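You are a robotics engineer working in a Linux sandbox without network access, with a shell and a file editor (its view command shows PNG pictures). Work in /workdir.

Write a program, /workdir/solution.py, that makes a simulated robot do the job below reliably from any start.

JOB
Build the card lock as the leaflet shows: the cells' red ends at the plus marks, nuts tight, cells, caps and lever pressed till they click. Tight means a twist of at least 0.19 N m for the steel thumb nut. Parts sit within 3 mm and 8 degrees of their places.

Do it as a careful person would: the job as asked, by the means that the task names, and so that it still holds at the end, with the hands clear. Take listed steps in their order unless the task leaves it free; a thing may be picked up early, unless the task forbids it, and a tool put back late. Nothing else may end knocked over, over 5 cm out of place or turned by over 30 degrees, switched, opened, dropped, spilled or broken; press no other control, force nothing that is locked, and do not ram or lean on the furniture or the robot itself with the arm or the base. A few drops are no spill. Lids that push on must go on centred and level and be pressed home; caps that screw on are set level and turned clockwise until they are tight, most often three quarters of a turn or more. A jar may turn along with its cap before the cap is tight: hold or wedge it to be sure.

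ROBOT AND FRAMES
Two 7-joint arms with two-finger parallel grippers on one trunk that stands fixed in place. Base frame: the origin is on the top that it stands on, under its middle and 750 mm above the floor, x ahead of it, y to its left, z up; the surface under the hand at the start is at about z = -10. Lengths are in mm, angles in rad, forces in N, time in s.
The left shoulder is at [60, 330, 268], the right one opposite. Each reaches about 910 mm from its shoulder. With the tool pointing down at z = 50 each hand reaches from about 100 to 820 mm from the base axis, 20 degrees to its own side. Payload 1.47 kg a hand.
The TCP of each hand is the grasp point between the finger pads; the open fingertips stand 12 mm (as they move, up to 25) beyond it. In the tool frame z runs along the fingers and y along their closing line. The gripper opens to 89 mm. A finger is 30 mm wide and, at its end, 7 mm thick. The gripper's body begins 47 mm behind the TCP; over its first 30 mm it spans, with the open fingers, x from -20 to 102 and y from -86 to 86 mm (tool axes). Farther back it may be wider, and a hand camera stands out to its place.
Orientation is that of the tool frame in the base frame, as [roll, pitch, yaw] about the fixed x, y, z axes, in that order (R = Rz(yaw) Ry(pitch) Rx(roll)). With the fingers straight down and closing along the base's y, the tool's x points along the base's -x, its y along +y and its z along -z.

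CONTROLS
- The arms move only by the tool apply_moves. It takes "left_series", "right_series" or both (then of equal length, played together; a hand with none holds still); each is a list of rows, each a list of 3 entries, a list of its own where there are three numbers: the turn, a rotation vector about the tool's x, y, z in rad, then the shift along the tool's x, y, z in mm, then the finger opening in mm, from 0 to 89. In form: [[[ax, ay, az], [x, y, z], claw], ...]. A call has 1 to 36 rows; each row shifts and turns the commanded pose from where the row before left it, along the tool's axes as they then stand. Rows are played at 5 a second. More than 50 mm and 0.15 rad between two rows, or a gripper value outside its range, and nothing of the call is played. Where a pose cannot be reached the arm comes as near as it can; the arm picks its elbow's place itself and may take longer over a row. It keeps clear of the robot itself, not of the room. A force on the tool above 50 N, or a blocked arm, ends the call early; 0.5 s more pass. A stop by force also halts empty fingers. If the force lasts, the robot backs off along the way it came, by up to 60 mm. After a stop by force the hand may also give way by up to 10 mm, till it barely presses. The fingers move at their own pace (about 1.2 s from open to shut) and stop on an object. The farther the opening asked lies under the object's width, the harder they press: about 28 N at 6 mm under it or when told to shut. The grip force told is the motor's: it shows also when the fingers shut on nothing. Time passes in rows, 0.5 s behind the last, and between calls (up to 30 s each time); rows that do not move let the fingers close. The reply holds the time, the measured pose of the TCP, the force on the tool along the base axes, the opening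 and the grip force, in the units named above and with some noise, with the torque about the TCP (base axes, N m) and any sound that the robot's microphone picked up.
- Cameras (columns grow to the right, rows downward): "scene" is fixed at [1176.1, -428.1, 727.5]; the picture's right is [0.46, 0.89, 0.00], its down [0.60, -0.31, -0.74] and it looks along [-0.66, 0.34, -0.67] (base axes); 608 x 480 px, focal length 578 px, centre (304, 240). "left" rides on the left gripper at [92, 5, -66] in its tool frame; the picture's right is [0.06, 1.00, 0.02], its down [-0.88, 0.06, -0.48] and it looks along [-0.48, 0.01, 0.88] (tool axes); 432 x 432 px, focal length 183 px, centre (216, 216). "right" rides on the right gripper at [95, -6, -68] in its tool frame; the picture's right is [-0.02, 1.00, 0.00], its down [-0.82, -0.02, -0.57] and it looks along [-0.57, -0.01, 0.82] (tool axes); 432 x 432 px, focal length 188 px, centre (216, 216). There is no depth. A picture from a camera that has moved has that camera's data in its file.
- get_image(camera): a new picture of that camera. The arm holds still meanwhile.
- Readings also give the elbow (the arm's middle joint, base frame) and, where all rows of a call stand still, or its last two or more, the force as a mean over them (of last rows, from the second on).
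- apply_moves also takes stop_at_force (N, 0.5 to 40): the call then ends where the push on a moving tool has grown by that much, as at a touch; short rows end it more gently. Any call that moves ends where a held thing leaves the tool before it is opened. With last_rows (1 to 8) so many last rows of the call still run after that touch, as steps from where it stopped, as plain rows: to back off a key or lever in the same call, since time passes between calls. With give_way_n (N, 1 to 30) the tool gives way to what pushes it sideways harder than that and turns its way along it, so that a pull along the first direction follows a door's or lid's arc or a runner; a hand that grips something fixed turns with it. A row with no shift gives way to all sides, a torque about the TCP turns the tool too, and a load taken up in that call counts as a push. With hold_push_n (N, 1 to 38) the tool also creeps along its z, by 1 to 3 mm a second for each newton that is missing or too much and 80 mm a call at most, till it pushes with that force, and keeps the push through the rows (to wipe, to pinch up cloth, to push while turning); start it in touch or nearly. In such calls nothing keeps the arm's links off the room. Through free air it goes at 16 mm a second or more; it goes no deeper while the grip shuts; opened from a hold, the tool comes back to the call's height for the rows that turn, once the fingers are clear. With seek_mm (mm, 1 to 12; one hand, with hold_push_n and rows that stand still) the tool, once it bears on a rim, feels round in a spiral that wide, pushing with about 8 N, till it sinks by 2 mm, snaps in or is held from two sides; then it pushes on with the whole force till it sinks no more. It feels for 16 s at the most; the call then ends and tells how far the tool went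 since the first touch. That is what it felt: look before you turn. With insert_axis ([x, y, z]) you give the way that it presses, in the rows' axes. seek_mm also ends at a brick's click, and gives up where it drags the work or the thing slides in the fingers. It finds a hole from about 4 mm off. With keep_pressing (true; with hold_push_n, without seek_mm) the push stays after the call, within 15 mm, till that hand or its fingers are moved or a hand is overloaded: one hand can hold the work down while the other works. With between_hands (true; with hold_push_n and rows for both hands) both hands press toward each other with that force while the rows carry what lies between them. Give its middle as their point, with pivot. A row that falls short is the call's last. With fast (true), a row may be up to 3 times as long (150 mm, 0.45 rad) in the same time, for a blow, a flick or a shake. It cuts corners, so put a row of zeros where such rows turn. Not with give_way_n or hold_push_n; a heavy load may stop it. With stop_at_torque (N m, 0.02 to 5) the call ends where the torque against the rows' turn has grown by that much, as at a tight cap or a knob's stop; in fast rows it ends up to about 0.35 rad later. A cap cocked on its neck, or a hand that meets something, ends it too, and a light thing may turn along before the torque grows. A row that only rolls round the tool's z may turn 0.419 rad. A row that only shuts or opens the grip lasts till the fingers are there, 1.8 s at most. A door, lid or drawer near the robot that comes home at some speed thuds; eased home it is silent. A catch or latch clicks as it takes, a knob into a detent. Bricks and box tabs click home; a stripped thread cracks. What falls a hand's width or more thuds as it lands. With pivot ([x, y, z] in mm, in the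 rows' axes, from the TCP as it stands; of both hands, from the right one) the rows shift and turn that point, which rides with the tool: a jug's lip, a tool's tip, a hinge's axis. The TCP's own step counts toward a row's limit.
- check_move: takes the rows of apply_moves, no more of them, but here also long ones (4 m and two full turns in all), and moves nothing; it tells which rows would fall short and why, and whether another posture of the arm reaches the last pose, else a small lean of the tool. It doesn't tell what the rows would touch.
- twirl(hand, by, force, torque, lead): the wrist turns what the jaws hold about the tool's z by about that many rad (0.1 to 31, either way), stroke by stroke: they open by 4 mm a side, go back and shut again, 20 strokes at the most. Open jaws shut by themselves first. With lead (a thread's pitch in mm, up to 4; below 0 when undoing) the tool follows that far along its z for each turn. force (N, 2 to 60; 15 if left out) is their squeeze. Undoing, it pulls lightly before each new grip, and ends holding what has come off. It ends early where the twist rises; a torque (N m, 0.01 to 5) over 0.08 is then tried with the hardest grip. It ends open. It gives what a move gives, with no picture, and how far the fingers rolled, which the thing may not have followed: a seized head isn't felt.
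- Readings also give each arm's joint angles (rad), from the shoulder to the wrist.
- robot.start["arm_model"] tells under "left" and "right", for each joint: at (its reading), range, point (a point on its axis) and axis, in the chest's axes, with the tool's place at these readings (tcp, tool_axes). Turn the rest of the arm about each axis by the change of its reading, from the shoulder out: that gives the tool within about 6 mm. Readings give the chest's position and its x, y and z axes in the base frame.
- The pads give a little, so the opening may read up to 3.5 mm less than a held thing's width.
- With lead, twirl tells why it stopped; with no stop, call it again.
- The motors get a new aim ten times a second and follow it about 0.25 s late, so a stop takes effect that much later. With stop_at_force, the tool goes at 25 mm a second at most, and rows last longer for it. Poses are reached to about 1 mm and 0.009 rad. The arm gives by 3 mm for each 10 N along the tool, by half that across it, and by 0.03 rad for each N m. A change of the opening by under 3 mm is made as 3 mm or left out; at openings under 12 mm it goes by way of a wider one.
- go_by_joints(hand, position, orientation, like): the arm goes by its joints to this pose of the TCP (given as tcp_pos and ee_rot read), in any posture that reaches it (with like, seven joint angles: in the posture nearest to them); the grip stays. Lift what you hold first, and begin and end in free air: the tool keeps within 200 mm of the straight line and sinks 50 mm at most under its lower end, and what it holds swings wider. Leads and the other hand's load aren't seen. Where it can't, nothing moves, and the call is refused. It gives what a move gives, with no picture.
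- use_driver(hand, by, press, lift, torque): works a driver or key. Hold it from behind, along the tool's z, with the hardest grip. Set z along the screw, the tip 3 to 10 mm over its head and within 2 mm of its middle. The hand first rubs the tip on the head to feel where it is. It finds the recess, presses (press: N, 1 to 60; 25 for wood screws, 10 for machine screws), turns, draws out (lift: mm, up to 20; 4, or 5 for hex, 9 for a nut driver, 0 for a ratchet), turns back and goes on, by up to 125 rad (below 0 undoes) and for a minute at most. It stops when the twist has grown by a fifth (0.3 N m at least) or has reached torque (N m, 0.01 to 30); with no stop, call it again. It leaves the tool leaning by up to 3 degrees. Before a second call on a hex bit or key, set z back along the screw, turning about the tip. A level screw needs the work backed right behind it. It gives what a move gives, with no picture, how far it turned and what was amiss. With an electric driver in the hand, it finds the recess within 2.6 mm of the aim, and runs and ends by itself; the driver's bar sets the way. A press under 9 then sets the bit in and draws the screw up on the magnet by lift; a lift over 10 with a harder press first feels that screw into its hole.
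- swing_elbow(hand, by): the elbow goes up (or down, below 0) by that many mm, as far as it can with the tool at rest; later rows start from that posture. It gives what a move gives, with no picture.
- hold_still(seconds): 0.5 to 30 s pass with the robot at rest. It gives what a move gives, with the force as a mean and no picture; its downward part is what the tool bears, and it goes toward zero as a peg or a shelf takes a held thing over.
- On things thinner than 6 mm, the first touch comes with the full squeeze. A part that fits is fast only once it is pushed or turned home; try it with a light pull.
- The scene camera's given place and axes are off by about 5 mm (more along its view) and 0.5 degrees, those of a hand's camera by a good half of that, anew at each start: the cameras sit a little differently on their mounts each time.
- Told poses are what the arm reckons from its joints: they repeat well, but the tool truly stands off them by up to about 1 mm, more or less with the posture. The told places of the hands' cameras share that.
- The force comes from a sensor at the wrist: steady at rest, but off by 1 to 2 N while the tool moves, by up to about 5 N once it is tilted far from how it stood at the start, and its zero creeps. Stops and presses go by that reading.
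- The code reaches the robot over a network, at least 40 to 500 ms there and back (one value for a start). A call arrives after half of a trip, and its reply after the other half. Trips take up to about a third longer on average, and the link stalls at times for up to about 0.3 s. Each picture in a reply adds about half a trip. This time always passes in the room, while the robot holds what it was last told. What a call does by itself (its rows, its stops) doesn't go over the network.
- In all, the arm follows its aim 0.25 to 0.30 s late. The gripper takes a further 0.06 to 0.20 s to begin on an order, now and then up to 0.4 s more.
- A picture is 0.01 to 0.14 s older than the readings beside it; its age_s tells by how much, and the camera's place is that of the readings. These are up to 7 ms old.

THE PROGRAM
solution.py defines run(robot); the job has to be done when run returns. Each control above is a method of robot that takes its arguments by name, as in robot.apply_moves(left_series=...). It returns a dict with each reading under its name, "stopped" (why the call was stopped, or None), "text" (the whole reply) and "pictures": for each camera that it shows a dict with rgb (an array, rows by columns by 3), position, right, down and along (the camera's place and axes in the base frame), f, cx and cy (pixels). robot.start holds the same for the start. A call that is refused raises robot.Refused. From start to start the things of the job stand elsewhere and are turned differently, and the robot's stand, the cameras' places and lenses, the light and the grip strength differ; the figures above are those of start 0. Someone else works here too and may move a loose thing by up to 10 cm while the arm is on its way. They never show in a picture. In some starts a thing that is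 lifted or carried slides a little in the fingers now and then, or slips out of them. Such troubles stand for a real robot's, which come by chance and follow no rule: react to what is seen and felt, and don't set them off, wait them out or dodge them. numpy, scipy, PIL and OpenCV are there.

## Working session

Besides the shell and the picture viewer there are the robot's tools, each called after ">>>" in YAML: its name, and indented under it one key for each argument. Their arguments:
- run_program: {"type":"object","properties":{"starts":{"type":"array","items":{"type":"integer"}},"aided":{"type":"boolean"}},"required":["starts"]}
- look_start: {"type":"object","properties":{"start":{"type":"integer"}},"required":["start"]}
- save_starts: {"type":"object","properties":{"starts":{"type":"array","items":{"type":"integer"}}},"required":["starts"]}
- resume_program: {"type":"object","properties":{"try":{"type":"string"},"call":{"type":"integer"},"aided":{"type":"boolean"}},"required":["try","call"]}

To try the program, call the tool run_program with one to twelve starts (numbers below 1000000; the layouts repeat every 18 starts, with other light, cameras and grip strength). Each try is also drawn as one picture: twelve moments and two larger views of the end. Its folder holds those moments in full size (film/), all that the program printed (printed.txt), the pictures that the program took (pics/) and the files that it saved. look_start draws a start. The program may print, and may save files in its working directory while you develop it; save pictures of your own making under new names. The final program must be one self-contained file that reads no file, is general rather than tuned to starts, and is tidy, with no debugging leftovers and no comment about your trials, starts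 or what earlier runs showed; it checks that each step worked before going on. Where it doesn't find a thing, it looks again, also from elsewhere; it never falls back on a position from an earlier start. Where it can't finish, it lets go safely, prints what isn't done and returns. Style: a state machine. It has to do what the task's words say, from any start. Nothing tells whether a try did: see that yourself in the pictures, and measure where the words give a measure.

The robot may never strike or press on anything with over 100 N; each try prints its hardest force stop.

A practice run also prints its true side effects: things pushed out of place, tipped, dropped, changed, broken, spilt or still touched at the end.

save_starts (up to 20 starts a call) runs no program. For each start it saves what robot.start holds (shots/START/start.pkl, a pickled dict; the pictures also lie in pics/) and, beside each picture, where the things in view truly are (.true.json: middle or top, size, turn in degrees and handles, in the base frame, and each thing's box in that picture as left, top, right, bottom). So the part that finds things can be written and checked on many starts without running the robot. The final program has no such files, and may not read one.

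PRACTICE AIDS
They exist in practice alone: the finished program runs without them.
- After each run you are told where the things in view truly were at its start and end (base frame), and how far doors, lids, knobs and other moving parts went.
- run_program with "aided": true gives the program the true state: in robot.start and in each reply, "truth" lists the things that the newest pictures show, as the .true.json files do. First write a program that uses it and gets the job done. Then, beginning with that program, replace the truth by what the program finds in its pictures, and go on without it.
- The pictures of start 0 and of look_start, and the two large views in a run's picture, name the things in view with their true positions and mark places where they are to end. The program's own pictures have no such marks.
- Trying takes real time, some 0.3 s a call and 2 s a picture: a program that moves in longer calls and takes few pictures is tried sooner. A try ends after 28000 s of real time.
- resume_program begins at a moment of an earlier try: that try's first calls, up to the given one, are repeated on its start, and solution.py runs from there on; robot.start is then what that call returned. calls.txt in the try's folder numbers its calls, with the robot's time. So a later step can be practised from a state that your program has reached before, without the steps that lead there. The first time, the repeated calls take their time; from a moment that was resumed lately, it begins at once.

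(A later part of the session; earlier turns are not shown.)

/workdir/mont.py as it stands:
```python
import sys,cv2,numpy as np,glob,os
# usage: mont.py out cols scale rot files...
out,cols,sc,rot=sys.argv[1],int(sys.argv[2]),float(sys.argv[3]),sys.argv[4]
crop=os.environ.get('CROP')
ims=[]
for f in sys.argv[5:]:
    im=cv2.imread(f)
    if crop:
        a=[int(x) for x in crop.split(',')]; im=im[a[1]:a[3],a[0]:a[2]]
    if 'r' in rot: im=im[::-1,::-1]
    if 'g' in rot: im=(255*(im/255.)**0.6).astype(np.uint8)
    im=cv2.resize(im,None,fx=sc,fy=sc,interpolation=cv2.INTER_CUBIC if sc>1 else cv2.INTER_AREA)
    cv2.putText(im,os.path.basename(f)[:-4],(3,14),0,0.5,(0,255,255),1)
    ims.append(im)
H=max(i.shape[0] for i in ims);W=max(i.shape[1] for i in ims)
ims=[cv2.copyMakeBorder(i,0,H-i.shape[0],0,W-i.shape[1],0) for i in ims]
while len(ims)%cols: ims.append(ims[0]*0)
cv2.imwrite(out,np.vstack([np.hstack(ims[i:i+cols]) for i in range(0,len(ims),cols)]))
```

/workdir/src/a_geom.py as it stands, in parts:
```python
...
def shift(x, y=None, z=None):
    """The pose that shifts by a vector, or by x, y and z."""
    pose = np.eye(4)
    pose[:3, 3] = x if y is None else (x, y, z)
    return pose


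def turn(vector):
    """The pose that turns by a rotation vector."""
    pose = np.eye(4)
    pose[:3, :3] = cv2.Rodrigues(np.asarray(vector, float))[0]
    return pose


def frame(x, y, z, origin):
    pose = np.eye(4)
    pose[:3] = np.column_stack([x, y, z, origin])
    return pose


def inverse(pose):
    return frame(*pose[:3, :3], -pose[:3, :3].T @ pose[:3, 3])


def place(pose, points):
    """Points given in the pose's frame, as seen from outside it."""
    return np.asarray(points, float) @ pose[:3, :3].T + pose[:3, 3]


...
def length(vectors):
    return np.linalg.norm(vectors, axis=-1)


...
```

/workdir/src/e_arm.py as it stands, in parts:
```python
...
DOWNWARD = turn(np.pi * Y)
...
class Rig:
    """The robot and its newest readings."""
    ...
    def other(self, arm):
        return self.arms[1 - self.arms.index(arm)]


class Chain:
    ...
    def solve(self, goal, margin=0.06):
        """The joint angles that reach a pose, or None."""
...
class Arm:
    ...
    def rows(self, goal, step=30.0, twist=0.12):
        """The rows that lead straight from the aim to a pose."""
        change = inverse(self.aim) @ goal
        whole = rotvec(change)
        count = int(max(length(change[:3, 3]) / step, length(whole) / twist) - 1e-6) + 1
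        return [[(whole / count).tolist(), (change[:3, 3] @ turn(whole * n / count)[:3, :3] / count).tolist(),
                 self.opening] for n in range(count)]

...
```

View /workdir/v/a.png

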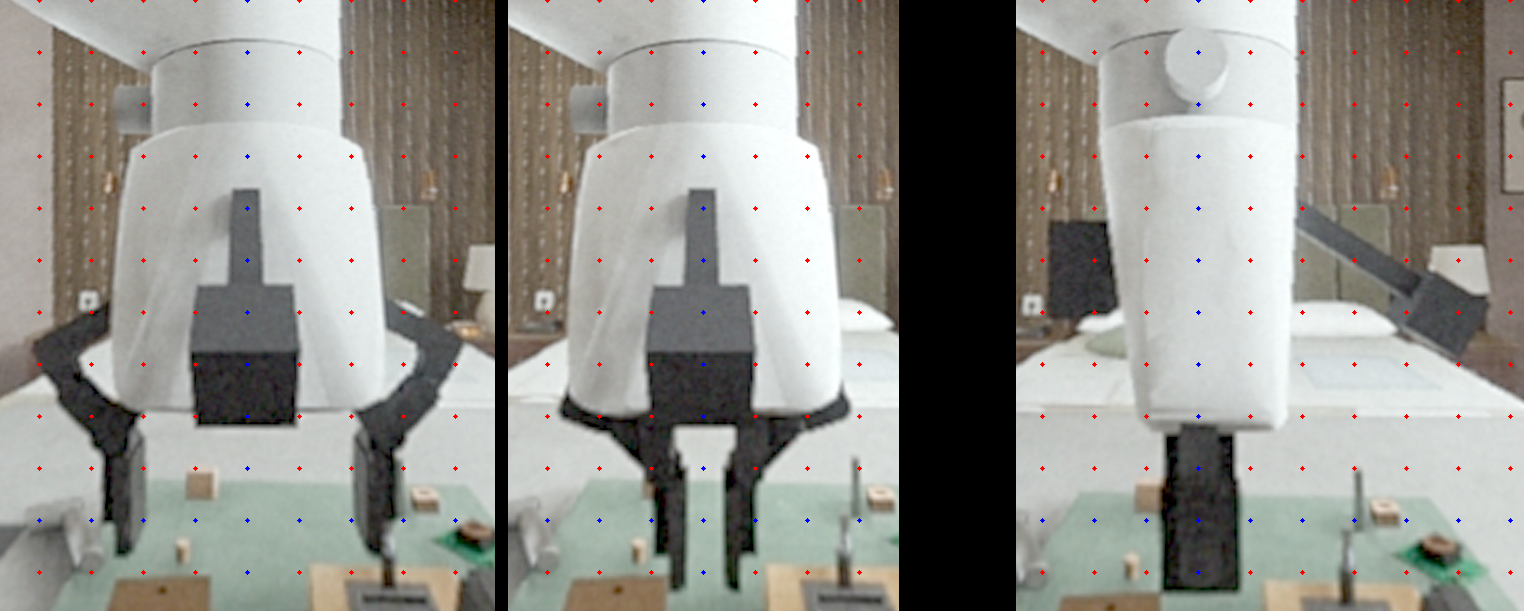

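```bash
cd /workdir && export OMP_NUM_THREADS=1 && cat > dev/t2.py <<'E'
import pickle
np.set_printoptions(precision=2,suppress=True,linewidth=200)
class Camera:
    def __init__(s,p,tool): s.mount=inverse(tool)@frame(p['right'],p['down'],p['along'],p['position'])
LOG=[]
def snap(rig,a,tag):
    r=rig.robot.get_image(camera=a.side); c=r['pictures'][a.side]
    LOG.append(dict(c,tag=tag,cam=a.side,read={k:v for k,v in rig.reply.items() if k not in('pictures','text','truth','arm_model')},truth=r.get('truth')))
def jump(a,T):
    q=a.chain.solve(T)
    if q is None: return False
    try: a.jump(T,q)
    except a.rig.robot.Refused as e: print('refused',a.side,T[:3,3],e); return False
    if a.rig.reply['stopped']: print(a.rig.reply['stopped'])
    return True
def eyepose(a,target,dist,slant,yaw,lean):
    R=turn(Z*yaw)@DOWNWARD
    return shift(target+dist*(np.cos(slant)*Z+np.sin(slant)*R[:3,0]))@R@turn(Y*lean)@shift(-a.camera.mount[:3,3])
def run(robot):
    rig=Rig(robot); L,R=rig.arms
    ch=[t for t in robot.start['truth'] if t['name']=='lock chassis'][0]
    C=shift(*ch['centre'][:2],ch['foot_top_z'][0])@turn(Z*np.radians(ch['yaw']))
    def park(a):
        s=np.sign(a.chain.shoulder[1]); jump(a,shift(330,s*480,300)@turn(Z*(np.pi+s*.5))@DOWNWARD)
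    park(R)
    st=[place(C,[x,y,0]) for x in(-270,-90,90,270) for y in(-190,20)]
    for a in (L,R):
        def az(p): d=p-a.chain.shoulder; return np.arctan2(d[1],d[0])
        c=place(C,[0,0,33])
        for yaw,sl,lean in((-.5,.35,0),(-1.8,.0,.4),(-3.14,.6,-.3),(-4.5,.3,0),(-5.7,.0,.4)):
            if jump(a,eyepose(a,c,200,sl,az(c)+yaw,lean)): snap(rig,a,'chassis')
        for p in st:
            if length(p-a.chain.shoulder)<length(p-rig.other(a).chain.shoulder):
                if any(jump(a,eyepose(a,p,260,sl,az(p)+yaw,lean)) for yaw,sl,lean in((-3.14,.05,.2),(-3.14,0,0),(-2,.2,0),(-.5,.2,0))): snap(rig,a,'survey')
                else: print('no view',p)
        park(a)
    pickle.dump(dict(start=robot.start,log=LOG),open('log.pkl','wb'))
E
cat src/a_geom.py src/b_solid.py src/e_arm.py dev/t2.py > solution.py
```

```text
(no output)
```

>>> run_program:
  starts: [0,1,3,4,5,6,7,8,11,13,15,17]
  aided: true

```text
start 0: the program ran to its end; ended at 54 s after 33 calls; force stops 0; side effects: none; picture: runs/010_start0/film.png
truly, at the start (base frame, mm): spring cassette middle [290.0, -158.0, 10.0], turned 70.0 degrees; square spindle middle [859.0, 107.0, 28.0], turned -176.0 degrees; clutch motor middle [502.0, 132.0, 13.0], turned 29.0 degrees; reader circuit middle [829.0, 37.0, 10.0], turned 35.0 degrees; bronze lock cover middle [618.0, -135.0, 17.0], turned 155.0 degrees; lock cell middle [268.0, 76.0, 9.0], turned 11.0 degrees; lock cell middle [337.0, 106.0, 9.0], turned 180.0 degrees; lock cell middle [274.0, 43.0, 9.0], turned -177.0 degrees; lock cell middle [357.0, 47.0, 9.0], turned -177.0 degrees; steel thumb nut middle [306.0, -28.0, 10.0], turned -69.0 degrees; steel thumb nut middle [363.0, -18.0, 10.0], turned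 -21.0 degrees; round reader cap middle [632.0, 140.0, 9.0], turned 72.0 degrees; green signal lens middle [384.0, -151.0, 9.0], turned -6.0 degrees; door lever middle [862.0, -80.0, 13.0], turned -55.0 degrees; lock chassis middle [568.0, 45.0, 40.0], turned 3.0 degrees; card lock leaflet middle [581.0, 300.0, 120.0], turned 3.0 degrees
truly, at the end (base frame, mm): spring cassette middle [290.0, -158.0, 10.0], turned 70.0 degrees; square spindle middle [859.0, 107.0, 28.0], turned -176.0 degrees; clutch motor middle [502.0, 132.0, 13.0], turned 29.0 degrees; reader circuit middle [829.0, 37.0, 10.0], turned 35.0 degrees; bronze lock cover middle [618.0, -135.0, 17.0], turned 155.0 degrees; lock cell middle [268.0, 76.0, 9.0], turned 11.0 degrees; lock cell middle [337.0, 106.0, 9.0], turned 180.0 degrees; lock cell middle [274.0, 43.0, 9.0], turned -177.0 degrees; lock cell middle [357.0, 47.0, 9.0], turned -177.0 degrees; steel thumb nut middle [306.0, -28.0, 10.0], turned -69.0 degrees; steel thumb nut middle [363.0, -18.0, 10.0], turned -21.0 degrees; round reader cap middle [632.0, 140.0, 9.0], turned 72.0 degrees; green signal lens middle [384.0, -151.0, 9.0], turned -6.0 degrees; door lever middle [862.0, -80.0, 13.0], turned -55.0 degrees; card lock leaflet middle [581.0, 300.0, 120.0], turned 3.0 degrees

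start 1: the program ran to its end; ended at 64 s after 42 calls; force stops 0; side effects: none; picture: runs/010_start1/film.png
truly, at the start (base frame, mm): spring cassette middle [330.0, -177.0, 19.0], turned -117.0 degrees; square spindle middle [487.0, -261.0, 37.0], turned -93.0 degrees; clutch motor middle [516.0, -65.0, 22.0], turned 135.0 degrees; reader circuit middle [434.0, -283.0, 19.0], turned 44.0 degrees; bronze lock cover middle [221.0, 34.0, 26.0], turned 103.0 degrees; lock cell middle [456.0, 340.0, 18.0], turned 106.0 degrees; lock cell middle [478.0, 246.0, 18.0], turned -94.0 degrees; lock cell middle [416.0, 338.0, 18.0], turned 90.0 degrees; lock cell middle [417.0, 254.0, 18.0], turned 90.0 degrees; steel thumb nut middle [342.0, 381.0, 18.0], turned -88.0 degrees; steel thumb nut middle [367.0, 227.0, 18.0], turned -68.0 degrees; round reader cap middle [179.0, 308.0, 9.0], turned 121.0 degrees; green signal lens middle [256.0, 356.0, 18.0], turned 152.0 degrees; door lever middle [194.0, -189.0, 20.0], turned 177.0 degrees; lock chassis middle [405.0, 40.0, 49.0], turned -90.0 degrees; card lock board middle [361.0, 39.0, 18.0], turned -90.0 degrees
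truly, at the end (base frame, mm): spring cassette middle [330.0, -177.0, 19.0], turned -117.0 degrees; square spindle middle [487.0, -261.0, 37.0], turned -93.0 degrees; reader circuit middle [434.0, -283.0, 19.0], turned 44.0 degrees; bronze lock cover middle [221.0, 34.0, 26.0], turned 103.0 degrees; lock cell middle [456.0, 340.0, 18.0], turned 106.0 degrees; lock cell middle [478.0, 246.0, 18.0], turned -94.0 degrees; lock cell middle [416.0, 338.0, 18.0], turned 90.0 degrees; lock cell middle [417.0, 254.0, 18.0], turned 90.0 degrees; steel thumb nut middle [342.0, 381.0, 18.0], turned -88.0 degrees; steel thumb nut middle [367.0, 227.0, 18.0], turned -68.0 degrees; round reader cap middle [179.0, 308.0, 9.0], turned 121.0 degrees; green signal lens middle [256.0, 356.0, 18.0], turned 152.0 degrees; door lever middle [194.0, -189.0, 20.0], turned 177.0 degrees
refused left [126.12 324.52 206.91] it found no way there; nothing moved
refused left [192.02 279.14 201.73] it found no way there; nothing moved
refused right [ 136.51 -275.09  203.39] it found no way there; nothing moved

start 3: the program ran to its end; ended at 61 s after 41 calls; force stops 0; side effects: none; picture: runs/010_start3/film.png
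truly, at the start (base frame, mm): spring cassette middle [347.0, -194.0, 17.0], turned -82.0 degrees; square spindle middle [500.0, -287.0, 35.0], turned 109.0 degrees; clutch motor middle [515.0, 113.0, 20.0], turned 158.0 degrees; reader circuit middle [558.0, -369.0, 6.0], turned -110.0 degrees; bronze lock cover middle [167.0, -45.0, 13.0], turned -89.0 degrees; lock cell middle [485.0, 252.0, 16.0], turned 91.0 degrees; lock cell middle [446.0, 178.0, 16.0], turned -88.0 degrees; lock cell middle [408.0, 263.0, 16.0], turned -89.0 degrees; lock cell middle [412.0, 182.0, 16.0], turned 93.0 degrees; steel thumb nut middle [320.0, 336.0, 6.0], turned 91.0 degrees; steel thumb nut middle [334.0, 148.0, 17.0], turned -152.0 degrees; round reader cap middle [163.0, 277.0, 5.0], turned -157.0 degrees; green signal lens middle [184.0, 187.0, 5.0], turned 66.0 degrees; door lever middle [237.0, -268.0, 19.0], turned 175.0 degrees; lock chassis middle [410.0, -24.0, 47.0], turned -87.0 degrees; card lock board middle [367.0, -26.0, 17.0], turned -87.0 degrees
truly, at the end (base frame, mm): spring cassette middle [347.0, -194.0, 17.0], turned -82.0 degrees; square spindle middle [500.0, -287.0, 35.0], turned 109.0 degrees; clutch motor middle [515.0, 113.0, 20.0], turned 158.0 degrees; reader circuit middle [558.0, -369.0, 6.0], turned -110.0 degrees; bronze lock cover middle [167.0, -45.0, 13.0], turned -89.0 degrees; lock cell middle [485.0, 252.0, 16.0], turned 91.0 degrees; lock cell middle [446.0, 178.0, 16.0], turned -88.0 degrees; lock cell middle [408.0, 263.0, 16.0], turned -89.0 degrees; lock cell middle [412.0, 182.0, 16.0], turned 93.0 degrees; steel thumb nut middle [320.0, 336.0, 6.0], turned 91.0 degrees; steel thumb nut middle [334.0, 148.0, 17.0], turned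 -152.0 degrees; round reader cap middle [163.0, 277.0, 5.0], turned -157.0 degrees; green signal lens middle [184.0, 187.0, 5.0], turned 66.0 degrees; door lever middle [237.0, -268.0, 19.0], turned 175.0 degrees
refused left [130.46 288.49 201.7 ] it found no way there; nothing moved
refused right [ 145.86 -313.88  205.62] it found no way there; nothing moved

start 4: the program ran to its end; ended at 63 s after 42 calls; force stops 0; side effects: none; picture: runs/010_start4/film.png
truly, at the start (base frame, mm): spring cassette middle [431.0, -81.0, 16.0], turned 93.0 degrees; square spindle middle [415.0, -212.0, 33.0], turned -101.0 degrees; clutch motor middle [448.0, 61.0, 19.0], turned -32.0 degrees; reader circuit middle [338.0, -270.0, 12.0], turned -22.0 degrees; bronze lock cover middle [221.0, 32.0, 23.0], turned 93.0 degrees; lock cell middle [439.0, 346.0, 15.0], turned 88.0 degrees; lock cell middle [418.0, 266.0, 15.0], turned -108.0 degrees; lock cell middle [367.0, 343.0, 15.0], turned 92.0 degrees; lock cell middle [381.0, 268.0, 15.0], turned 88.0 degrees; steel thumb nut middle [340.0, 405.0, 7.0], turned 81.0 degrees; steel thumb nut middle [322.0, 271.0, 16.0], turned 89.0 degrees; round reader cap middle [198.0, 370.0, 15.0], turned 127.0 degrees; green signal lens middle [113.0, 207.0, 4.0], turned -166.0 degrees; door lever middle [140.0, -218.0, 14.0], turned -136.0 degrees; lock chassis middle [363.0, 69.0, 45.0], turned -92.0 degrees; card lock leaflet middle [611.0, 50.0, 127.0], turned -93.0 degrees
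truly, at the end (base frame, mm): spring cassette middle [431.0, -81.0, 16.0], turned 93.0 degrees; square spindle middle [415.0, -212.0, 33.0], turned -101.0 degrees; clutch motor middle [448.0, 61.0, 19.0], turned -32.0 degrees; reader circuit middle [338.0, -270.0, 12.0], turned -22.0 degrees; bronze lock cover middle [221.0, 32.0, 23.0], turned 93.0 degrees; lock cell middle [439.0, 346.0, 15.0], turned 88.0 degrees; lock cell middle [418.0, 266.0, 15.0], turned -108.0 degrees; lock cell middle [367.0, 343.0, 15.0], turned 92.0 degrees; lock cell middle [381.0, 268.0, 15.0], turned 88.0 degrees; steel thumb nut middle [340.0, 405.0, 7.0], turned 81.0 degrees; steel thumb nut middle [322.0, 271.0, 16.0], turned 89.0 degrees; round reader cap middle [198.0, 370.0, 15.0], turned 127.0 degrees; green signal lens middle [113.0, 207.0, 4.0], turned -166.0 degrees; door lever middle [140.0, -218.0, 14.0], turned -136.0 degrees
refused left [100.12 337.24 205.1 ] it found no way there; nothing moved
refused left [171.03 316.43 199.92] it found no way there; nothing moved
refused left [210.68 331.93 199.92] it found no way there; nothing moved
no view [182.54 345.47   9.  ]
refused left [130.26 234.46 205.1 ] it found no way there; nothing moved
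refused right [ 115.4  -262.88  205.1 ] it found no way there; nothing moved

start 5: the program ran to its end; ended at 73 s after 41 calls; force stops 0; side effects: none; picture: runs/010_start5/film.png
truly, at the start (base frame, mm): spring cassette middle [282.0, 307.0, 17.0], turned 89.0 degrees; square spindle middle [407.0, -229.0, 33.0], turned 92.0 degrees; clutch motor middle [458.0, -28.0, 19.0], turned -110.0 degrees; reader circuit middle [331.0, -294.0, 12.0], turned 95.0 degrees; bronze lock cover middle [124.0, 83.0, 12.0], turned -102.0 degrees; lock cell middle [457.0, 336.0, 16.0], turned 80.0 degrees; lock cell middle [453.0, 254.0, 16.0], turned -95.0 degrees; lock cell middle [400.0, 334.0, 16.0], turned 81.0 degrees; lock cell middle [396.0, 247.0, 16.0], turned 89.0 degrees; steel thumb nut middle [345.0, 324.0, 16.0], turned 107.0 degrees; steel thumb nut middle [349.0, 261.0, 16.0], turned 2.0 degrees; round reader cap middle [459.0, 60.0, 16.0], turned 77.0 degrees; green signal lens middle [167.0, 287.0, 5.0], turned 112.0 degrees; door lever middle [256.0, -208.0, 19.0], turned -175.0 degrees; card lock leaflet middle [617.0, -15.0, 127.0], turned -95.0 degrees; lock chassis middle [379.0, 47.0, 45.0], turned -91.0 degrees
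truly, at the end (base frame, mm): spring cassette middle [282.0, 307.0, 17.0], turned 89.0 degrees; square spindle middle [407.0, -229.0, 33.0], turned 92.0 degrees; clutch motor middle [458.0, -28.0, 19.0], turned -110.0 degrees; reader circuit middle [331.0, -294.0, 12.0], turned 95.0 degrees; bronze lock cover middle [124.0, 83.0, 12.0], turned -102.0 degrees; lock cell middle [457.0, 336.0, 16.0], turned 80.0 degrees; lock cell middle [453.0, 254.0, 16.0], turned -95.0 degrees; lock cell middle [400.0, 334.0, 16.0], turned 81.0 degrees; lock cell middle [396.0, 247.0, 16.0], turned 89.0 degrees; steel thumb nut middle [345.0, 324.0, 16.0], turned 107.0 degrees; steel thumb nut middle [349.0, 261.0, 16.0], turned 2.0 degrees; round reader cap middle [459.0, 60.0, 16.0], turned 77.0 degrees; green signal lens middle [167.0, 287.0, 5.0], turned 112.0 degrees; door lever middle [256.0, -208.0, 19.0], turned -175.0 degrees
refused left [105.55 329.11 203.  ] it found no way there; nothing moved
refused left [173.79 289.08 197.81] it found no way there; nothing moved
refused left [223.44 298.17 197.81] it found no way there; nothing moved
no view [193.74 320.27   9.  ]
refused right [ 116.2  -277.87  205.6 ] it found no way there; nothing moved

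start 6: the program ran to its end; ended at 65 s after 41 calls; force stops 0; side effects: none; picture: runs/010_start6/film.png
truly, at the start (base frame, mm): spring cassette middle [281.0, 323.0, 10.0], turned 74.0 degrees; square spindle middle [406.0, -284.0, 28.0], turned -121.0 degrees; clutch motor middle [468.0, -72.0, 13.0], turned 99.0 degrees; reader circuit middle [283.0, -334.0, 10.0], turned -33.0 degrees; bronze lock cover middle [255.0, 14.0, 17.0], turned -110.0 degrees; lock cell middle [469.0, 289.0, 9.0], turned 70.0 degrees; lock cell middle [457.0, 190.0, 9.0], turned -90.0 degrees; lock cell middle [428.0, 281.0, 9.0], turned 84.0 degrees; lock cell middle [395.0, 191.0, 9.0], turned -102.0 degrees; steel thumb nut middle [387.0, 328.0, 10.0], turned -16.0 degrees; steel thumb nut middle [330.0, 242.0, 10.0], turned -125.0 degrees; round reader cap middle [472.0, -184.0, 9.0], turned 102.0 degrees; green signal lens middle [147.0, -46.0, -2.0], turned -79.0 degrees; door lever middle [245.0, -258.0, 13.0], turned -33.0 degrees; lock chassis middle [382.0, -9.0, 40.0], turned -96.0 degrees; card lock board middle [339.0, -4.0, 10.0], turned -96.0 degrees
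truly, at the end (base frame, mm): spring cassette middle [281.0, 323.0, 10.0], turned 74.0 degrees; square spindle middle [406.0, -284.0, 28.0], turned -121.0 degrees; clutch motor middle [468.0, -72.0, 13.0], turned 99.0 degrees; reader circuit middle [283.0, -334.0, 10.0], turned -33.0 degrees; bronze lock cover middle [255.0, 14.0, 17.0], turned -110.0 degrees; lock cell middle [469.0, 289.0, 9.0], turned 70.0 degrees; lock cell middle [457.0, 190.0, 9.0], turned -90.0 degrees; lock cell middle [428.0, 281.0, 9.0], turned 84.0 degrees; lock cell middle [395.0, 191.0, 9.0], turned -102.0 degrees; steel thumb nut middle [387.0, 328.0, 10.0], turned -16.0 degrees; steel thumb nut middle [330.0, 242.0, 10.0], turned -125.0 degrees; round reader cap middle [472.0, -184.0, 9.0], turned 102.0 degrees; green signal lens middle [147.0, -46.0, -2.0], turned -79.0 degrees; door lever middle [245.0, -258.0, 13.0], turned -33.0 degrees
refused left [136.01 307.31 196.6 ] it found no way there; nothing moved
refused right [  91.99 -298.82  196.91] it found no way there; nothing moved
refused right [ 162.79 -290.16  191.73] it found no way there; nothing moved
refused right [ 197.1  -261.98  191.73] it found no way there; nothing moved
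no view [ 164.82 -257.66    2.  ]

start 7: the program ran to its end; ended at 61 s after 41 calls; force stops 0; side effects: none; picture: runs/010_start7/film.png
truly, at the start (base frame, mm): spring cassette middle [523.0, -185.0, 13.0], turned 166.0 degrees; square spindle middle [474.0, -326.0, 31.0], turned -95.0 degrees; clutch motor middle [341.0, -177.0, 16.0], turned -7.0 degrees; reader circuit middle [343.0, -306.0, 13.0], turned 135.0 degrees; bronze lock cover middle [193.0, -21.0, 15.0], turned 92.0 degrees; lock cell middle [469.0, 255.0, 12.0], turned 79.0 degrees; lock cell middle [479.0, 140.0, 12.0], turned -67.0 degrees; lock cell middle [434.0, 267.0, 12.0], turned 89.0 degrees; lock cell middle [432.0, 178.0, 12.0], turned 100.0 degrees; steel thumb nut middle [352.0, 183.0, 13.0], turned 138.0 degrees; steel thumb nut middle [392.0, 145.0, 13.0], turned 122.0 degrees; round reader cap middle [272.0, 245.0, 12.0], turned -92.0 degrees; green signal lens middle [327.0, 146.0, 12.0], turned 38.0 degrees; door lever middle [213.0, -242.0, 14.0], turned 165.0 degrees; lock chassis middle [423.0, -45.0, 43.0], turned -89.0 degrees; card lock board middle [379.0, -46.0, 13.0], turned -89.0 degrees
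truly, at the end (base frame, mm): spring cassette middle [523.0, -185.0, 13.0], turned 166.0 degrees; square spindle middle [474.0, -326.0, 31.0], turned -95.0 degrees; clutch motor middle [341.0, -177.0, 16.0], turned -7.0 degrees; reader circuit middle [343.0, -306.0, 13.0], turned 135.0 degrees; bronze lock cover middle [193.0, -21.0, 15.0], turned 92.0 degrees; lock cell middle [469.0, 255.0, 12.0], turned 79.0 degrees; lock cell middle [479.0, 140.0, 12.0], turned -67.0 degrees; lock cell middle [434.0, 267.0, 12.0], turned 89.0 degrees; lock cell middle [432.0, 178.0, 12.0], turned 100.0 degrees; steel thumb nut middle [352.0, 183.0, 13.0], turned 138.0 degrees; steel thumb nut middle [392.0, 145.0, 13.0], turned 122.0 degrees; round reader cap middle [272.0, 245.0, 12.0], turned -92.0 degrees; green signal lens middle [327.0, 146.0, 12.0], turned 38.0 degrees; door lever middle [213.0, -242.0, 14.0], turned 165.0 degrees
refused left [150.72 269.76 201.1 ] it found no way there; nothing moved
refused right [ 149.19 -317.37  197.4 ] it found no way there; nothing moved

start 8: the program ran to its end; ended at 61 s after 41 calls; force stops 0; side effects: none; picture: runs/010_start8/film.png
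truly, at the start (base frame, mm): spring cassette middle [385.0, -224.0, 13.0], turned 105.0 degrees; square spindle middle [473.0, -277.0, 30.0], turned 4.0 degrees; clutch motor middle [364.0, -181.0, 15.0], turned 63.0 degrees; reader circuit middle [317.0, -281.0, 13.0], turned 20.0 degrees; bronze lock cover middle [288.0, 99.0, 19.0], turned -90.0 degrees; lock cell middle [485.0, 267.0, 12.0], turned 84.0 degrees; lock cell middle [482.0, 180.0, 12.0], turned -91.0 degrees; lock cell middle [454.0, 289.0, 12.0], turned 76.0 degrees; lock cell middle [443.0, 195.0, 12.0], turned 86.0 degrees; steel thumb nut middle [383.0, 234.0, 12.0], turned 86.0 degrees; steel thumb nut middle [360.0, 207.0, 12.0], turned 92.0 degrees; round reader cap middle [260.0, 370.0, 1.0], turned -22.0 degrees; green signal lens middle [194.0, 12.0, 1.0], turned 69.0 degrees; door lever middle [192.0, -261.0, 10.0], turned 123.0 degrees; lock chassis middle [416.0, -5.0, 41.0], turned -94.0 degrees; card lock board middle [374.0, -2.0, 12.0], turned -94.0 degrees
truly, at the end (base frame, mm): spring cassette middle [385.0, -224.0, 13.0], turned 105.0 degrees; square spindle middle [473.0, -277.0, 30.0], turned 4.0 degrees; clutch motor middle [364.0, -181.0, 15.0], turned 63.0 degrees; reader circuit middle [317.0, -281.0, 13.0], turned 20.0 degrees; bronze lock cover middle [288.0, 99.0, 19.0], turned -90.0 degrees; lock cell middle [485.0, 267.0, 12.0], turned 84.0 degrees; lock cell middle [482.0, 180.0, 12.0], turned -91.0 degrees; lock cell middle [454.0, 289.0, 12.0], turned 76.0 degrees; lock cell middle [443.0, 195.0, 12.0], turned 86.0 degrees; steel thumb nut middle [383.0, 234.0, 12.0], turned 86.0 degrees; steel thumb nut middle [360.0, 207.0, 12.0], turned 92.0 degrees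; round reader cap middle [260.0, 370.0, 1.0], turned -22.0 degrees; green signal lens middle [194.0, 12.0, 1.0], turned 69.0 degrees; door lever middle [192.0, -261.0, 10.0], turned 123.0 degrees
refused left [159.73 302.72 200.32] it found no way there; nothing moved
refused right [ 123.73 -300.98  197.6 ] it found no way there; nothing moved

start 11: the program ran to its end; ended at 52 s after 40 calls; force stops 0; side effects: none; picture: runs/010_start11/film.png
truly, at the start (base frame, mm): spring cassette middle [194.0, 423.0, 11.0], turned -109.0 degrees; square spindle middle [450.0, -199.0, 29.0], turned -1.0 degrees; clutch motor middle [349.0, -89.0, 14.0], turned 171.0 degrees; reader circuit middle [425.0, -224.0, 11.0], turned -81.0 degrees; bronze lock cover middle [235.0, 93.0, 18.0], turned 96.0 degrees; lock cell middle [419.0, 407.0, 10.0], turned 96.0 degrees; lock cell middle [428.0, 324.0, 10.0], turned -84.0 degrees; lock cell middle [341.0, 393.0, 10.0], turned -88.0 degrees; lock cell middle [371.0, 334.0, 10.0], turned 92.0 degrees; steel thumb nut middle [269.0, 456.0, -1.0], turned 124.0 degrees; steel thumb nut middle [280.0, 278.0, 11.0], turned 67.0 degrees; round reader cap middle [472.0, 153.0, 10.0], turned 136.0 degrees; green signal lens middle [149.0, 202.0, -1.0], turned 155.0 degrees; door lever middle [200.0, -144.0, 13.0], turned -179.0 degrees; lock chassis middle [377.0, 107.0, 41.0], turned -84.0 degrees; card lock board middle [333.0, 103.0, 11.0], turned -84.0 degrees
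truly, at the end (base frame, mm): spring cassette middle [194.0, 423.0, 11.0], turned -109.0 degrees; square spindle middle [450.0, -199.0, 29.0], turned -1.0 degrees; clutch motor middle [349.0, -89.0, 14.0], turned 171.0 degrees; reader circuit middle [425.0, -224.0, 11.0], turned -81.0 degrees; bronze lock cover middle [235.0, 93.0, 18.0], turned 96.0 degrees; lock cell middle [419.0, 407.0, 10.0], turned 96.0 degrees; lock cell middle [428.0, 324.0, 10.0], turned -84.0 degrees; lock cell middle [341.0, 393.0, 10.0], turned -88.0 degrees; lock cell middle [371.0, 334.0, 10.0], turned 92.0 degrees; steel thumb nut middle [269.0, 456.0, -1.0], turned 124.0 degrees; steel thumb nut middle [280.0, 278.0, 11.0], turned 67.0 degrees; round reader cap middle [472.0, 153.0, 10.0], turned 136.0 degrees; green signal lens middle [149.0, 202.0, -1.0], turned 155.0 degrees; door lever middle [200.0, -144.0, 13.0], turned -179.0 degrees
refused left [150.96 315.95 192.52] it found no way there; nothing moved
refused left [198.8  344.02 192.52] it found no way there; nothing moved
no view [159.82 355.66   4.  ]
refused left [123.44 250.64 197.7 ] it found no way there; nothing moved

start 13: the program ran to its end; ended at 62 s after 41 calls; force stops 0; side effects: none; picture: runs/010_start13/film.png
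truly, at the start (base frame, mm): spring cassette middle [492.0, -235.0, 18.0], turned -3.0 degrees; square spindle middle [468.0, -311.0, 34.0], turned -28.0 degrees; clutch motor middle [489.0, -79.0, 20.0], turned 95.0 degrees; reader circuit middle [373.0, -357.0, 13.0], turned -135.0 degrees; bronze lock cover middle [188.0, -163.0, 19.0], turned -93.0 degrees; lock cell middle [485.0, 259.0, 17.0], turned 79.0 degrees; lock cell middle [452.0, 195.0, 17.0], turned -87.0 degrees; lock cell middle [395.0, 248.0, 17.0], turned 97.0 degrees; lock cell middle [413.0, 188.0, 17.0], turned -84.0 degrees; steel thumb nut middle [359.0, 324.0, 10.0], turned 39.0 degrees; steel thumb nut middle [363.0, 203.0, 17.0], turned 29.0 degrees; round reader cap middle [296.0, 347.0, 6.0], turned 57.0 degrees; green signal lens middle [283.0, 149.0, 17.0], turned 114.0 degrees; door lever middle [288.0, -269.0, 20.0], turned 154.0 degrees; lock chassis middle [408.0, -11.0, 46.0], turned -88.0 degrees; card lock board middle [366.0, -13.0, 17.0], turned -88.0 degrees
truly, at the end (base frame, mm): spring cassette middle [492.0, -235.0, 18.0], turned -3.0 degrees; square spindle middle [468.0, -311.0, 34.0], turned -28.0 degrees; clutch motor middle [489.0, -79.0, 20.0], turned 95.0 degrees; reader circuit middle [373.0, -357.0, 13.0], turned -135.0 degrees; bronze lock cover middle [188.0, -163.0, 19.0], turned -93.0 degrees; lock cell middle [485.0, 259.0, 17.0], turned 79.0 degrees; lock cell middle [452.0, 195.0, 17.0], turned -87.0 degrees; lock cell middle [395.0, 248.0, 17.0], turned 97.0 degrees; lock cell middle [413.0, 188.0, 17.0], turned -84.0 degrees; steel thumb nut middle [359.0, 324.0, 10.0], turned 39.0 degrees; steel thumb nut middle [363.0, 203.0, 17.0], turned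 29.0 degrees; round reader cap middle [296.0, 347.0, 6.0], turned 57.0 degrees; green signal lens middle [283.0, 149.0, 17.0], turned 114.0 degrees; door lever middle [288.0, -269.0, 20.0], turned 154.0 degrees
refused left [131.32 286.11 206.8 ] it found no way there; nothing moved
refused right [ 142.81 -311.71  201.7 ] it found no way there; nothing moved

start 15: the program ran to its end; ended at 77 s after 42 calls; force stops 0; side effects: none; picture: runs/010_start15/film.png
truly, at the start (base frame, mm): spring cassette middle [501.0, -33.0, 13.0], turned 50.0 degrees; square spindle middle [415.0, -248.0, 33.0], turned 137.0 degrees; clutch motor middle [406.0, -181.0, 19.0], turned 160.0 degrees; reader circuit middle [342.0, -299.0, 12.0], turned -77.0 degrees; bronze lock cover middle [172.0, 103.0, 20.0], turned 71.0 degrees; lock cell middle [467.0, 328.0, 15.0], turned -85.0 degrees; lock cell middle [465.0, 254.0, 15.0], turned -94.0 degrees; lock cell middle [413.0, 305.0, 15.0], turned 89.0 degrees; lock cell middle [407.0, 242.0, 15.0], turned 87.0 degrees; steel thumb nut middle [390.0, 407.0, 4.0], turned 24.0 degrees; steel thumb nut middle [362.0, 226.0, 16.0], turned -159.0 degrees; round reader cap middle [259.0, 327.0, 15.0], turned -22.0 degrees; green signal lens middle [219.0, 354.0, 15.0], turned 106.0 degrees; door lever middle [231.0, -181.0, 18.0], turned 20.0 degrees; lock chassis middle [384.0, 44.0, 44.0], turned -93.0 degrees; card lock leaflet middle [646.0, 85.0, 123.0], turned -93.0 degrees
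truly, at the end (base frame, mm): spring cassette middle [501.0, -33.0, 13.0], turned 50.0 degrees; square spindle middle [415.0, -248.0, 33.0], turned 137.0 degrees; clutch motor middle [406.0, -181.0, 19.0], turned 160.0 degrees; reader circuit middle [342.0, -299.0, 12.0], turned -77.0 degrees; bronze lock cover middle [172.0, 103.0, 20.0], turned 71.0 degrees; lock cell middle [467.0, 328.0, 15.0], turned -85.0 degrees; lock cell middle [465.0, 254.0, 15.0], turned -94.0 degrees; lock cell middle [413.0, 305.0, 15.0], turned 89.0 degrees; lock cell middle [407.0, 242.0, 15.0], turned 87.0 degrees; steel thumb nut middle [390.0, 407.0, 4.0], turned 24.0 degrees; steel thumb nut middle [362.0, 226.0, 16.0], turned -159.0 degrees; round reader cap middle [259.0, 327.0, 15.0], turned -22.0 degrees; green signal lens middle [219.0, 354.0, 15.0], turned 106.0 degrees; door lever middle [231.0, -181.0, 18.0], turned 20.0 degrees
refused left [122.82 326.76 204.47] it found no way there; nothing moved
refused left [193.24 293.16 199.29] it found no way there; nothing moved
refused right [ 112.47 -276.16  205.2 ] it found no way there; nothing moved

start 17: the program ran to its end; ended at 65 s after 42 calls; force stops 0; side effects: none; picture: runs/010_start17/film.png
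truly, at the start (base frame, mm): spring cassette middle [389.0, -228.0, 10.0], turned 41.0 degrees; square spindle middle [420.0, -335.0, 27.0], turned -24.0 degrees; clutch motor middle [498.0, 3.0, 13.0], turned -63.0 degrees; reader circuit middle [315.0, -316.0, 10.0], turned 30.0 degrees; bronze lock cover middle [190.0, -69.0, 15.0], turned -85.0 degrees; lock cell middle [525.0, 236.0, 9.0], turned 90.0 degrees; lock cell middle [498.0, 162.0, 9.0], turned -95.0 degrees; lock cell middle [465.0, 239.0, 9.0], turned 83.0 degrees; lock cell middle [441.0, 168.0, 9.0], turned 82.0 degrees; steel thumb nut middle [431.0, 294.0, 10.0], turned -9.0 degrees; steel thumb nut middle [370.0, 208.0, 10.0], turned 106.0 degrees; round reader cap middle [305.0, 332.0, -3.0], turned 125.0 degrees; green signal lens middle [332.0, 227.0, 9.0], turned 63.0 degrees; door lever middle [255.0, -274.0, 25.0], turned -5.0 degrees; lock chassis middle [408.0, -38.0, 40.0], turned -95.0 degrees; card lock leaflet middle [656.0, -58.0, 124.0], turned -99.0 degrees
truly, at the end (base frame, mm): spring cassette middle [389.0, -228.0, 10.0], turned 41.0 degrees; square spindle middle [420.0, -335.0, 27.0], turned -24.0 degrees; clutch motor middle [498.0, 3.0, 13.0], turned -63.0 degrees; reader circuit middle [315.0, -316.0, 10.0], turned 30.0 degrees; bronze lock cover middle [190.0, -69.0, 15.0], turned -85.0 degrees; lock cell middle [525.0, 236.0, 9.0], turned 90.0 degrees; lock cell middle [498.0, 162.0, 9.0], turned -95.0 degrees; lock cell middle [465.0, 239.0, 9.0], turned 83.0 degrees; lock cell middle [441.0, 168.0, 9.0], turned 82.0 degrees; steel thumb nut middle [431.0, 294.0, 10.0], turned -9.0 degrees; steel thumb nut middle [370.0, 208.0, 10.0], turned 106.0 degrees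; round reader cap middle [305.0, 332.0, -3.0], turned 125.0 degrees; green signal lens middle [332.0, 227.0, 9.0], turned 63.0 degrees; door lever middle [255.0, -274.0, 25.0], turned -5.0 degrees
refused left [163.37 285.95 196.5 ] it found no way there; nothing moved
refused right [ 113.05 -318.01  198.8 ] it found no way there; nothing moved
refused right [ 193.34 -325.45  193.62] it found no way there; nothing moved
```

```bash
cd /workdir && python - <<'E'
s=open('dev/t2.py').read(); s=s[:s.index('def run')].replace("print('refused',a.side,T[:3,3],e); ","")
s+='''
def run(robot):
    rig=Rig(robot); L,R=rig.arms
    def park(a):
        s=np.sign(a.chain.shoulder[1]); jump(a,shift(330,s*480,300)@turn(Z*(np.pi+s*.5))@DOWNWARD)
    park(R)
    d=turn(Z*-.35)[:3,0]; side=np.cross(Z,d)
    for a in (L,R):
      for tilt in (0,.2,.4):
        for yaw in (np.pi,np.pi/2,-np.pi/2):
            out=''
            for r in (185,165,145,125,105):
                T=shift(np.array([60,330,30])+r*d)@turn(side*tilt)@turn(Z*(yaw-.35))@DOWNWARD
                U=T@shift(0,0,-90); q=a.chain.solve(U)
                out+=f' {r}:'
                if q is None: out+='ik'; continue
                out+='J' if jump(a,U) else 'j'
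                t=robot.check_move(**{a.side+'_series':a.rows(T,50,.3)})['text']
                out+=('C' if 'every' in t else 'c')+f'{q[3]:.2f}'
                if 'every' not in t: last=t
            print(a.side,tilt,round(yaw,1),out)
      print(last)
      s=np.sign(a.chain.shoulder[1]); jump(a,shift(200,s*600,300)@turn(Z*(np.pi+s*1.1))@DOWNWARD)
'''
open('dev/t3.py','w').write(s)
E
cat src/a_geom.py src/b_solid.py src/e_arm.py dev/t3.py > solution.py; python mont.py v/a.png 5 0.9 n $(ls runs/010_start15/pics/*t.png | tail -n +3 | sed -n '1,3p;6,9p;15,17p')
```

```text
(no output)
```

>>> run_program:
  starts: [7]
  aided: true

```text
start 7: the program ran to its end; ended at 94 s after 133 calls; force stops 0; side effects: none; picture: runs/011_start7/film.png
truly, at the start (base frame, mm): spring cassette middle [523.0, -185.0, 13.0], turned 166.0 degrees; square spindle middle [474.0, -326.0, 31.0], turned -95.0 degrees; clutch motor middle [341.0, -177.0, 16.0], turned -7.0 degrees; reader circuit middle [343.0, -306.0, 13.0], turned 135.0 degrees; bronze lock cover middle [193.0, -21.0, 15.0], turned 92.0 degrees; lock cell middle [469.0, 255.0, 12.0], turned 79.0 degrees; lock cell middle [479.0, 140.0, 12.0], turned -67.0 degrees; lock cell middle [434.0, 267.0, 12.0], turned 89.0 degrees; lock cell middle [432.0, 178.0, 12.0], turned 100.0 degrees; steel thumb nut middle [352.0, 183.0, 13.0], turned 138.0 degrees; steel thumb nut middle [392.0, 145.0, 13.0], turned 122.0 degrees; round reader cap middle [272.0, 245.0, 12.0], turned -92.0 degrees; green signal lens middle [327.0, 146.0, 12.0], turned 38.0 degrees; door lever middle [213.0, -242.0, 14.0], turned 165.0 degrees; lock chassis middle [423.0, -45.0, 43.0], turned -89.0 degrees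; card lock board middle [379.0, -46.0, 13.0], turned -89.0 degrees
truly, at the end (base frame, mm): spring cassette middle [523.0, -185.0, 13.0], turned 166.0 degrees; square spindle middle [474.0, -326.0, 31.0], turned -95.0 degrees; clutch motor middle [341.0, -177.0, 16.0], turned -7.0 degrees; reader circuit middle [343.0, -306.0, 13.0], turned 135.0 degrees; bronze lock cover middle [193.0, -21.0, 15.0], turned 92.0 degrees; lock cell middle [469.0, 255.0, 12.0], turned 79.0 degrees; lock cell middle [479.0, 140.0, 12.0], turned -67.0 degrees; lock cell middle [434.0, 267.0, 12.0], turned 89.0 degrees; lock cell middle [432.0, 178.0, 12.0], turned 100.0 degrees; steel thumb nut middle [352.0, 183.0, 13.0], turned 138.0 degrees; steel thumb nut middle [392.0, 145.0, 13.0], turned 122.0 degrees; round reader cap middle [272.0, 245.0, 12.0], turned -92.0 degrees; green signal lens middle [327.0, 146.0, 12.0], turned 38.0 degrees; door lever middle [213.0, -242.0, 14.0], turned 165.0 degrees
left 0 3.1  185:ik 165:ik 145:ik 125:ik 105:ik
left 0 1.6  185:ik 165:ik 145:ik 125:ik 105:ik
left 0 -1.6  185:ik 165:ik 145:ik 125:ik 105:ik
left 0.2 3.1  185:JC2.91 165:JC2.97 145:JC3.02 125:JC3.07 105:ik
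left 0.2 1.6  185:JC2.91 165:JC2.97 145:Jc3.02 125:Jc3.07 105:ik
left 0.2 -1.6  185:JC2.91 165:JC2.97 145:Jc3.02 125:Jc3.07 105:ik
left 0.4 3.1  185:JC2.71 165:JC2.77 145:JC2.83 125:JC2.89 105:JC2.95
left 0.4 1.6  185:JC2.71 165:JC2.77 145:JC2.83 125:Jc2.90 105:Jc2.95
left 0.4 -1.6  185:JC2.71 165:JC2.77 145:JC2.83 125:Jc2.89 105:Jc2.95
left hand would fall short: row 1, 2 (row 1: the arm would meet the robot's body; short by 15.0 mm and 0.0 rad; no clear posture reaches the last pose from here)
right 0 3.1  185:jC1.50 165:jc1.49 145:jc1.47 125:jc1.46 105:jc1.44
right 0 1.6  185:ik 165:ik 145:ik 125:jc1.46 105:jc1.44
right 0 -1.6  185:jC1.50 165:jc1.49 145:jc1.47 125:jc1.46 105:jc1.43
right 0.2 3.1  185:JC1.50 165:JC1.51 145:jC1.51 125:jc1.50 105:jc1.50
right 0.2 1.6  185:JC1.50 165:ik 145:ik 125:ik 105:ik
right 0.2 -1.6  185:JC1.50 165:JC1.51 145:Jc1.51 125:jc1.50 105:jc1.49
right 0.4 3.1  185:JC1.47 165:JC1.49 145:JC1.50 125:JC1.51 105:JC1.51
right 0.4 1.6  185:JC1.47 165:JC1.49 145:JC1.50 125:Jc1.51 105:jc1.51
right 0.4 -1.6  185:JC1.47 165:JC1.49 145:JC1.50 125:Jc1.51 105:Jc1.51
right hand would fall short: row 1, 2 (row 1: the arm would meet the robot's body; short by 15.0 mm and 0.0 rad; no clear posture reaches the last pose from here)
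```

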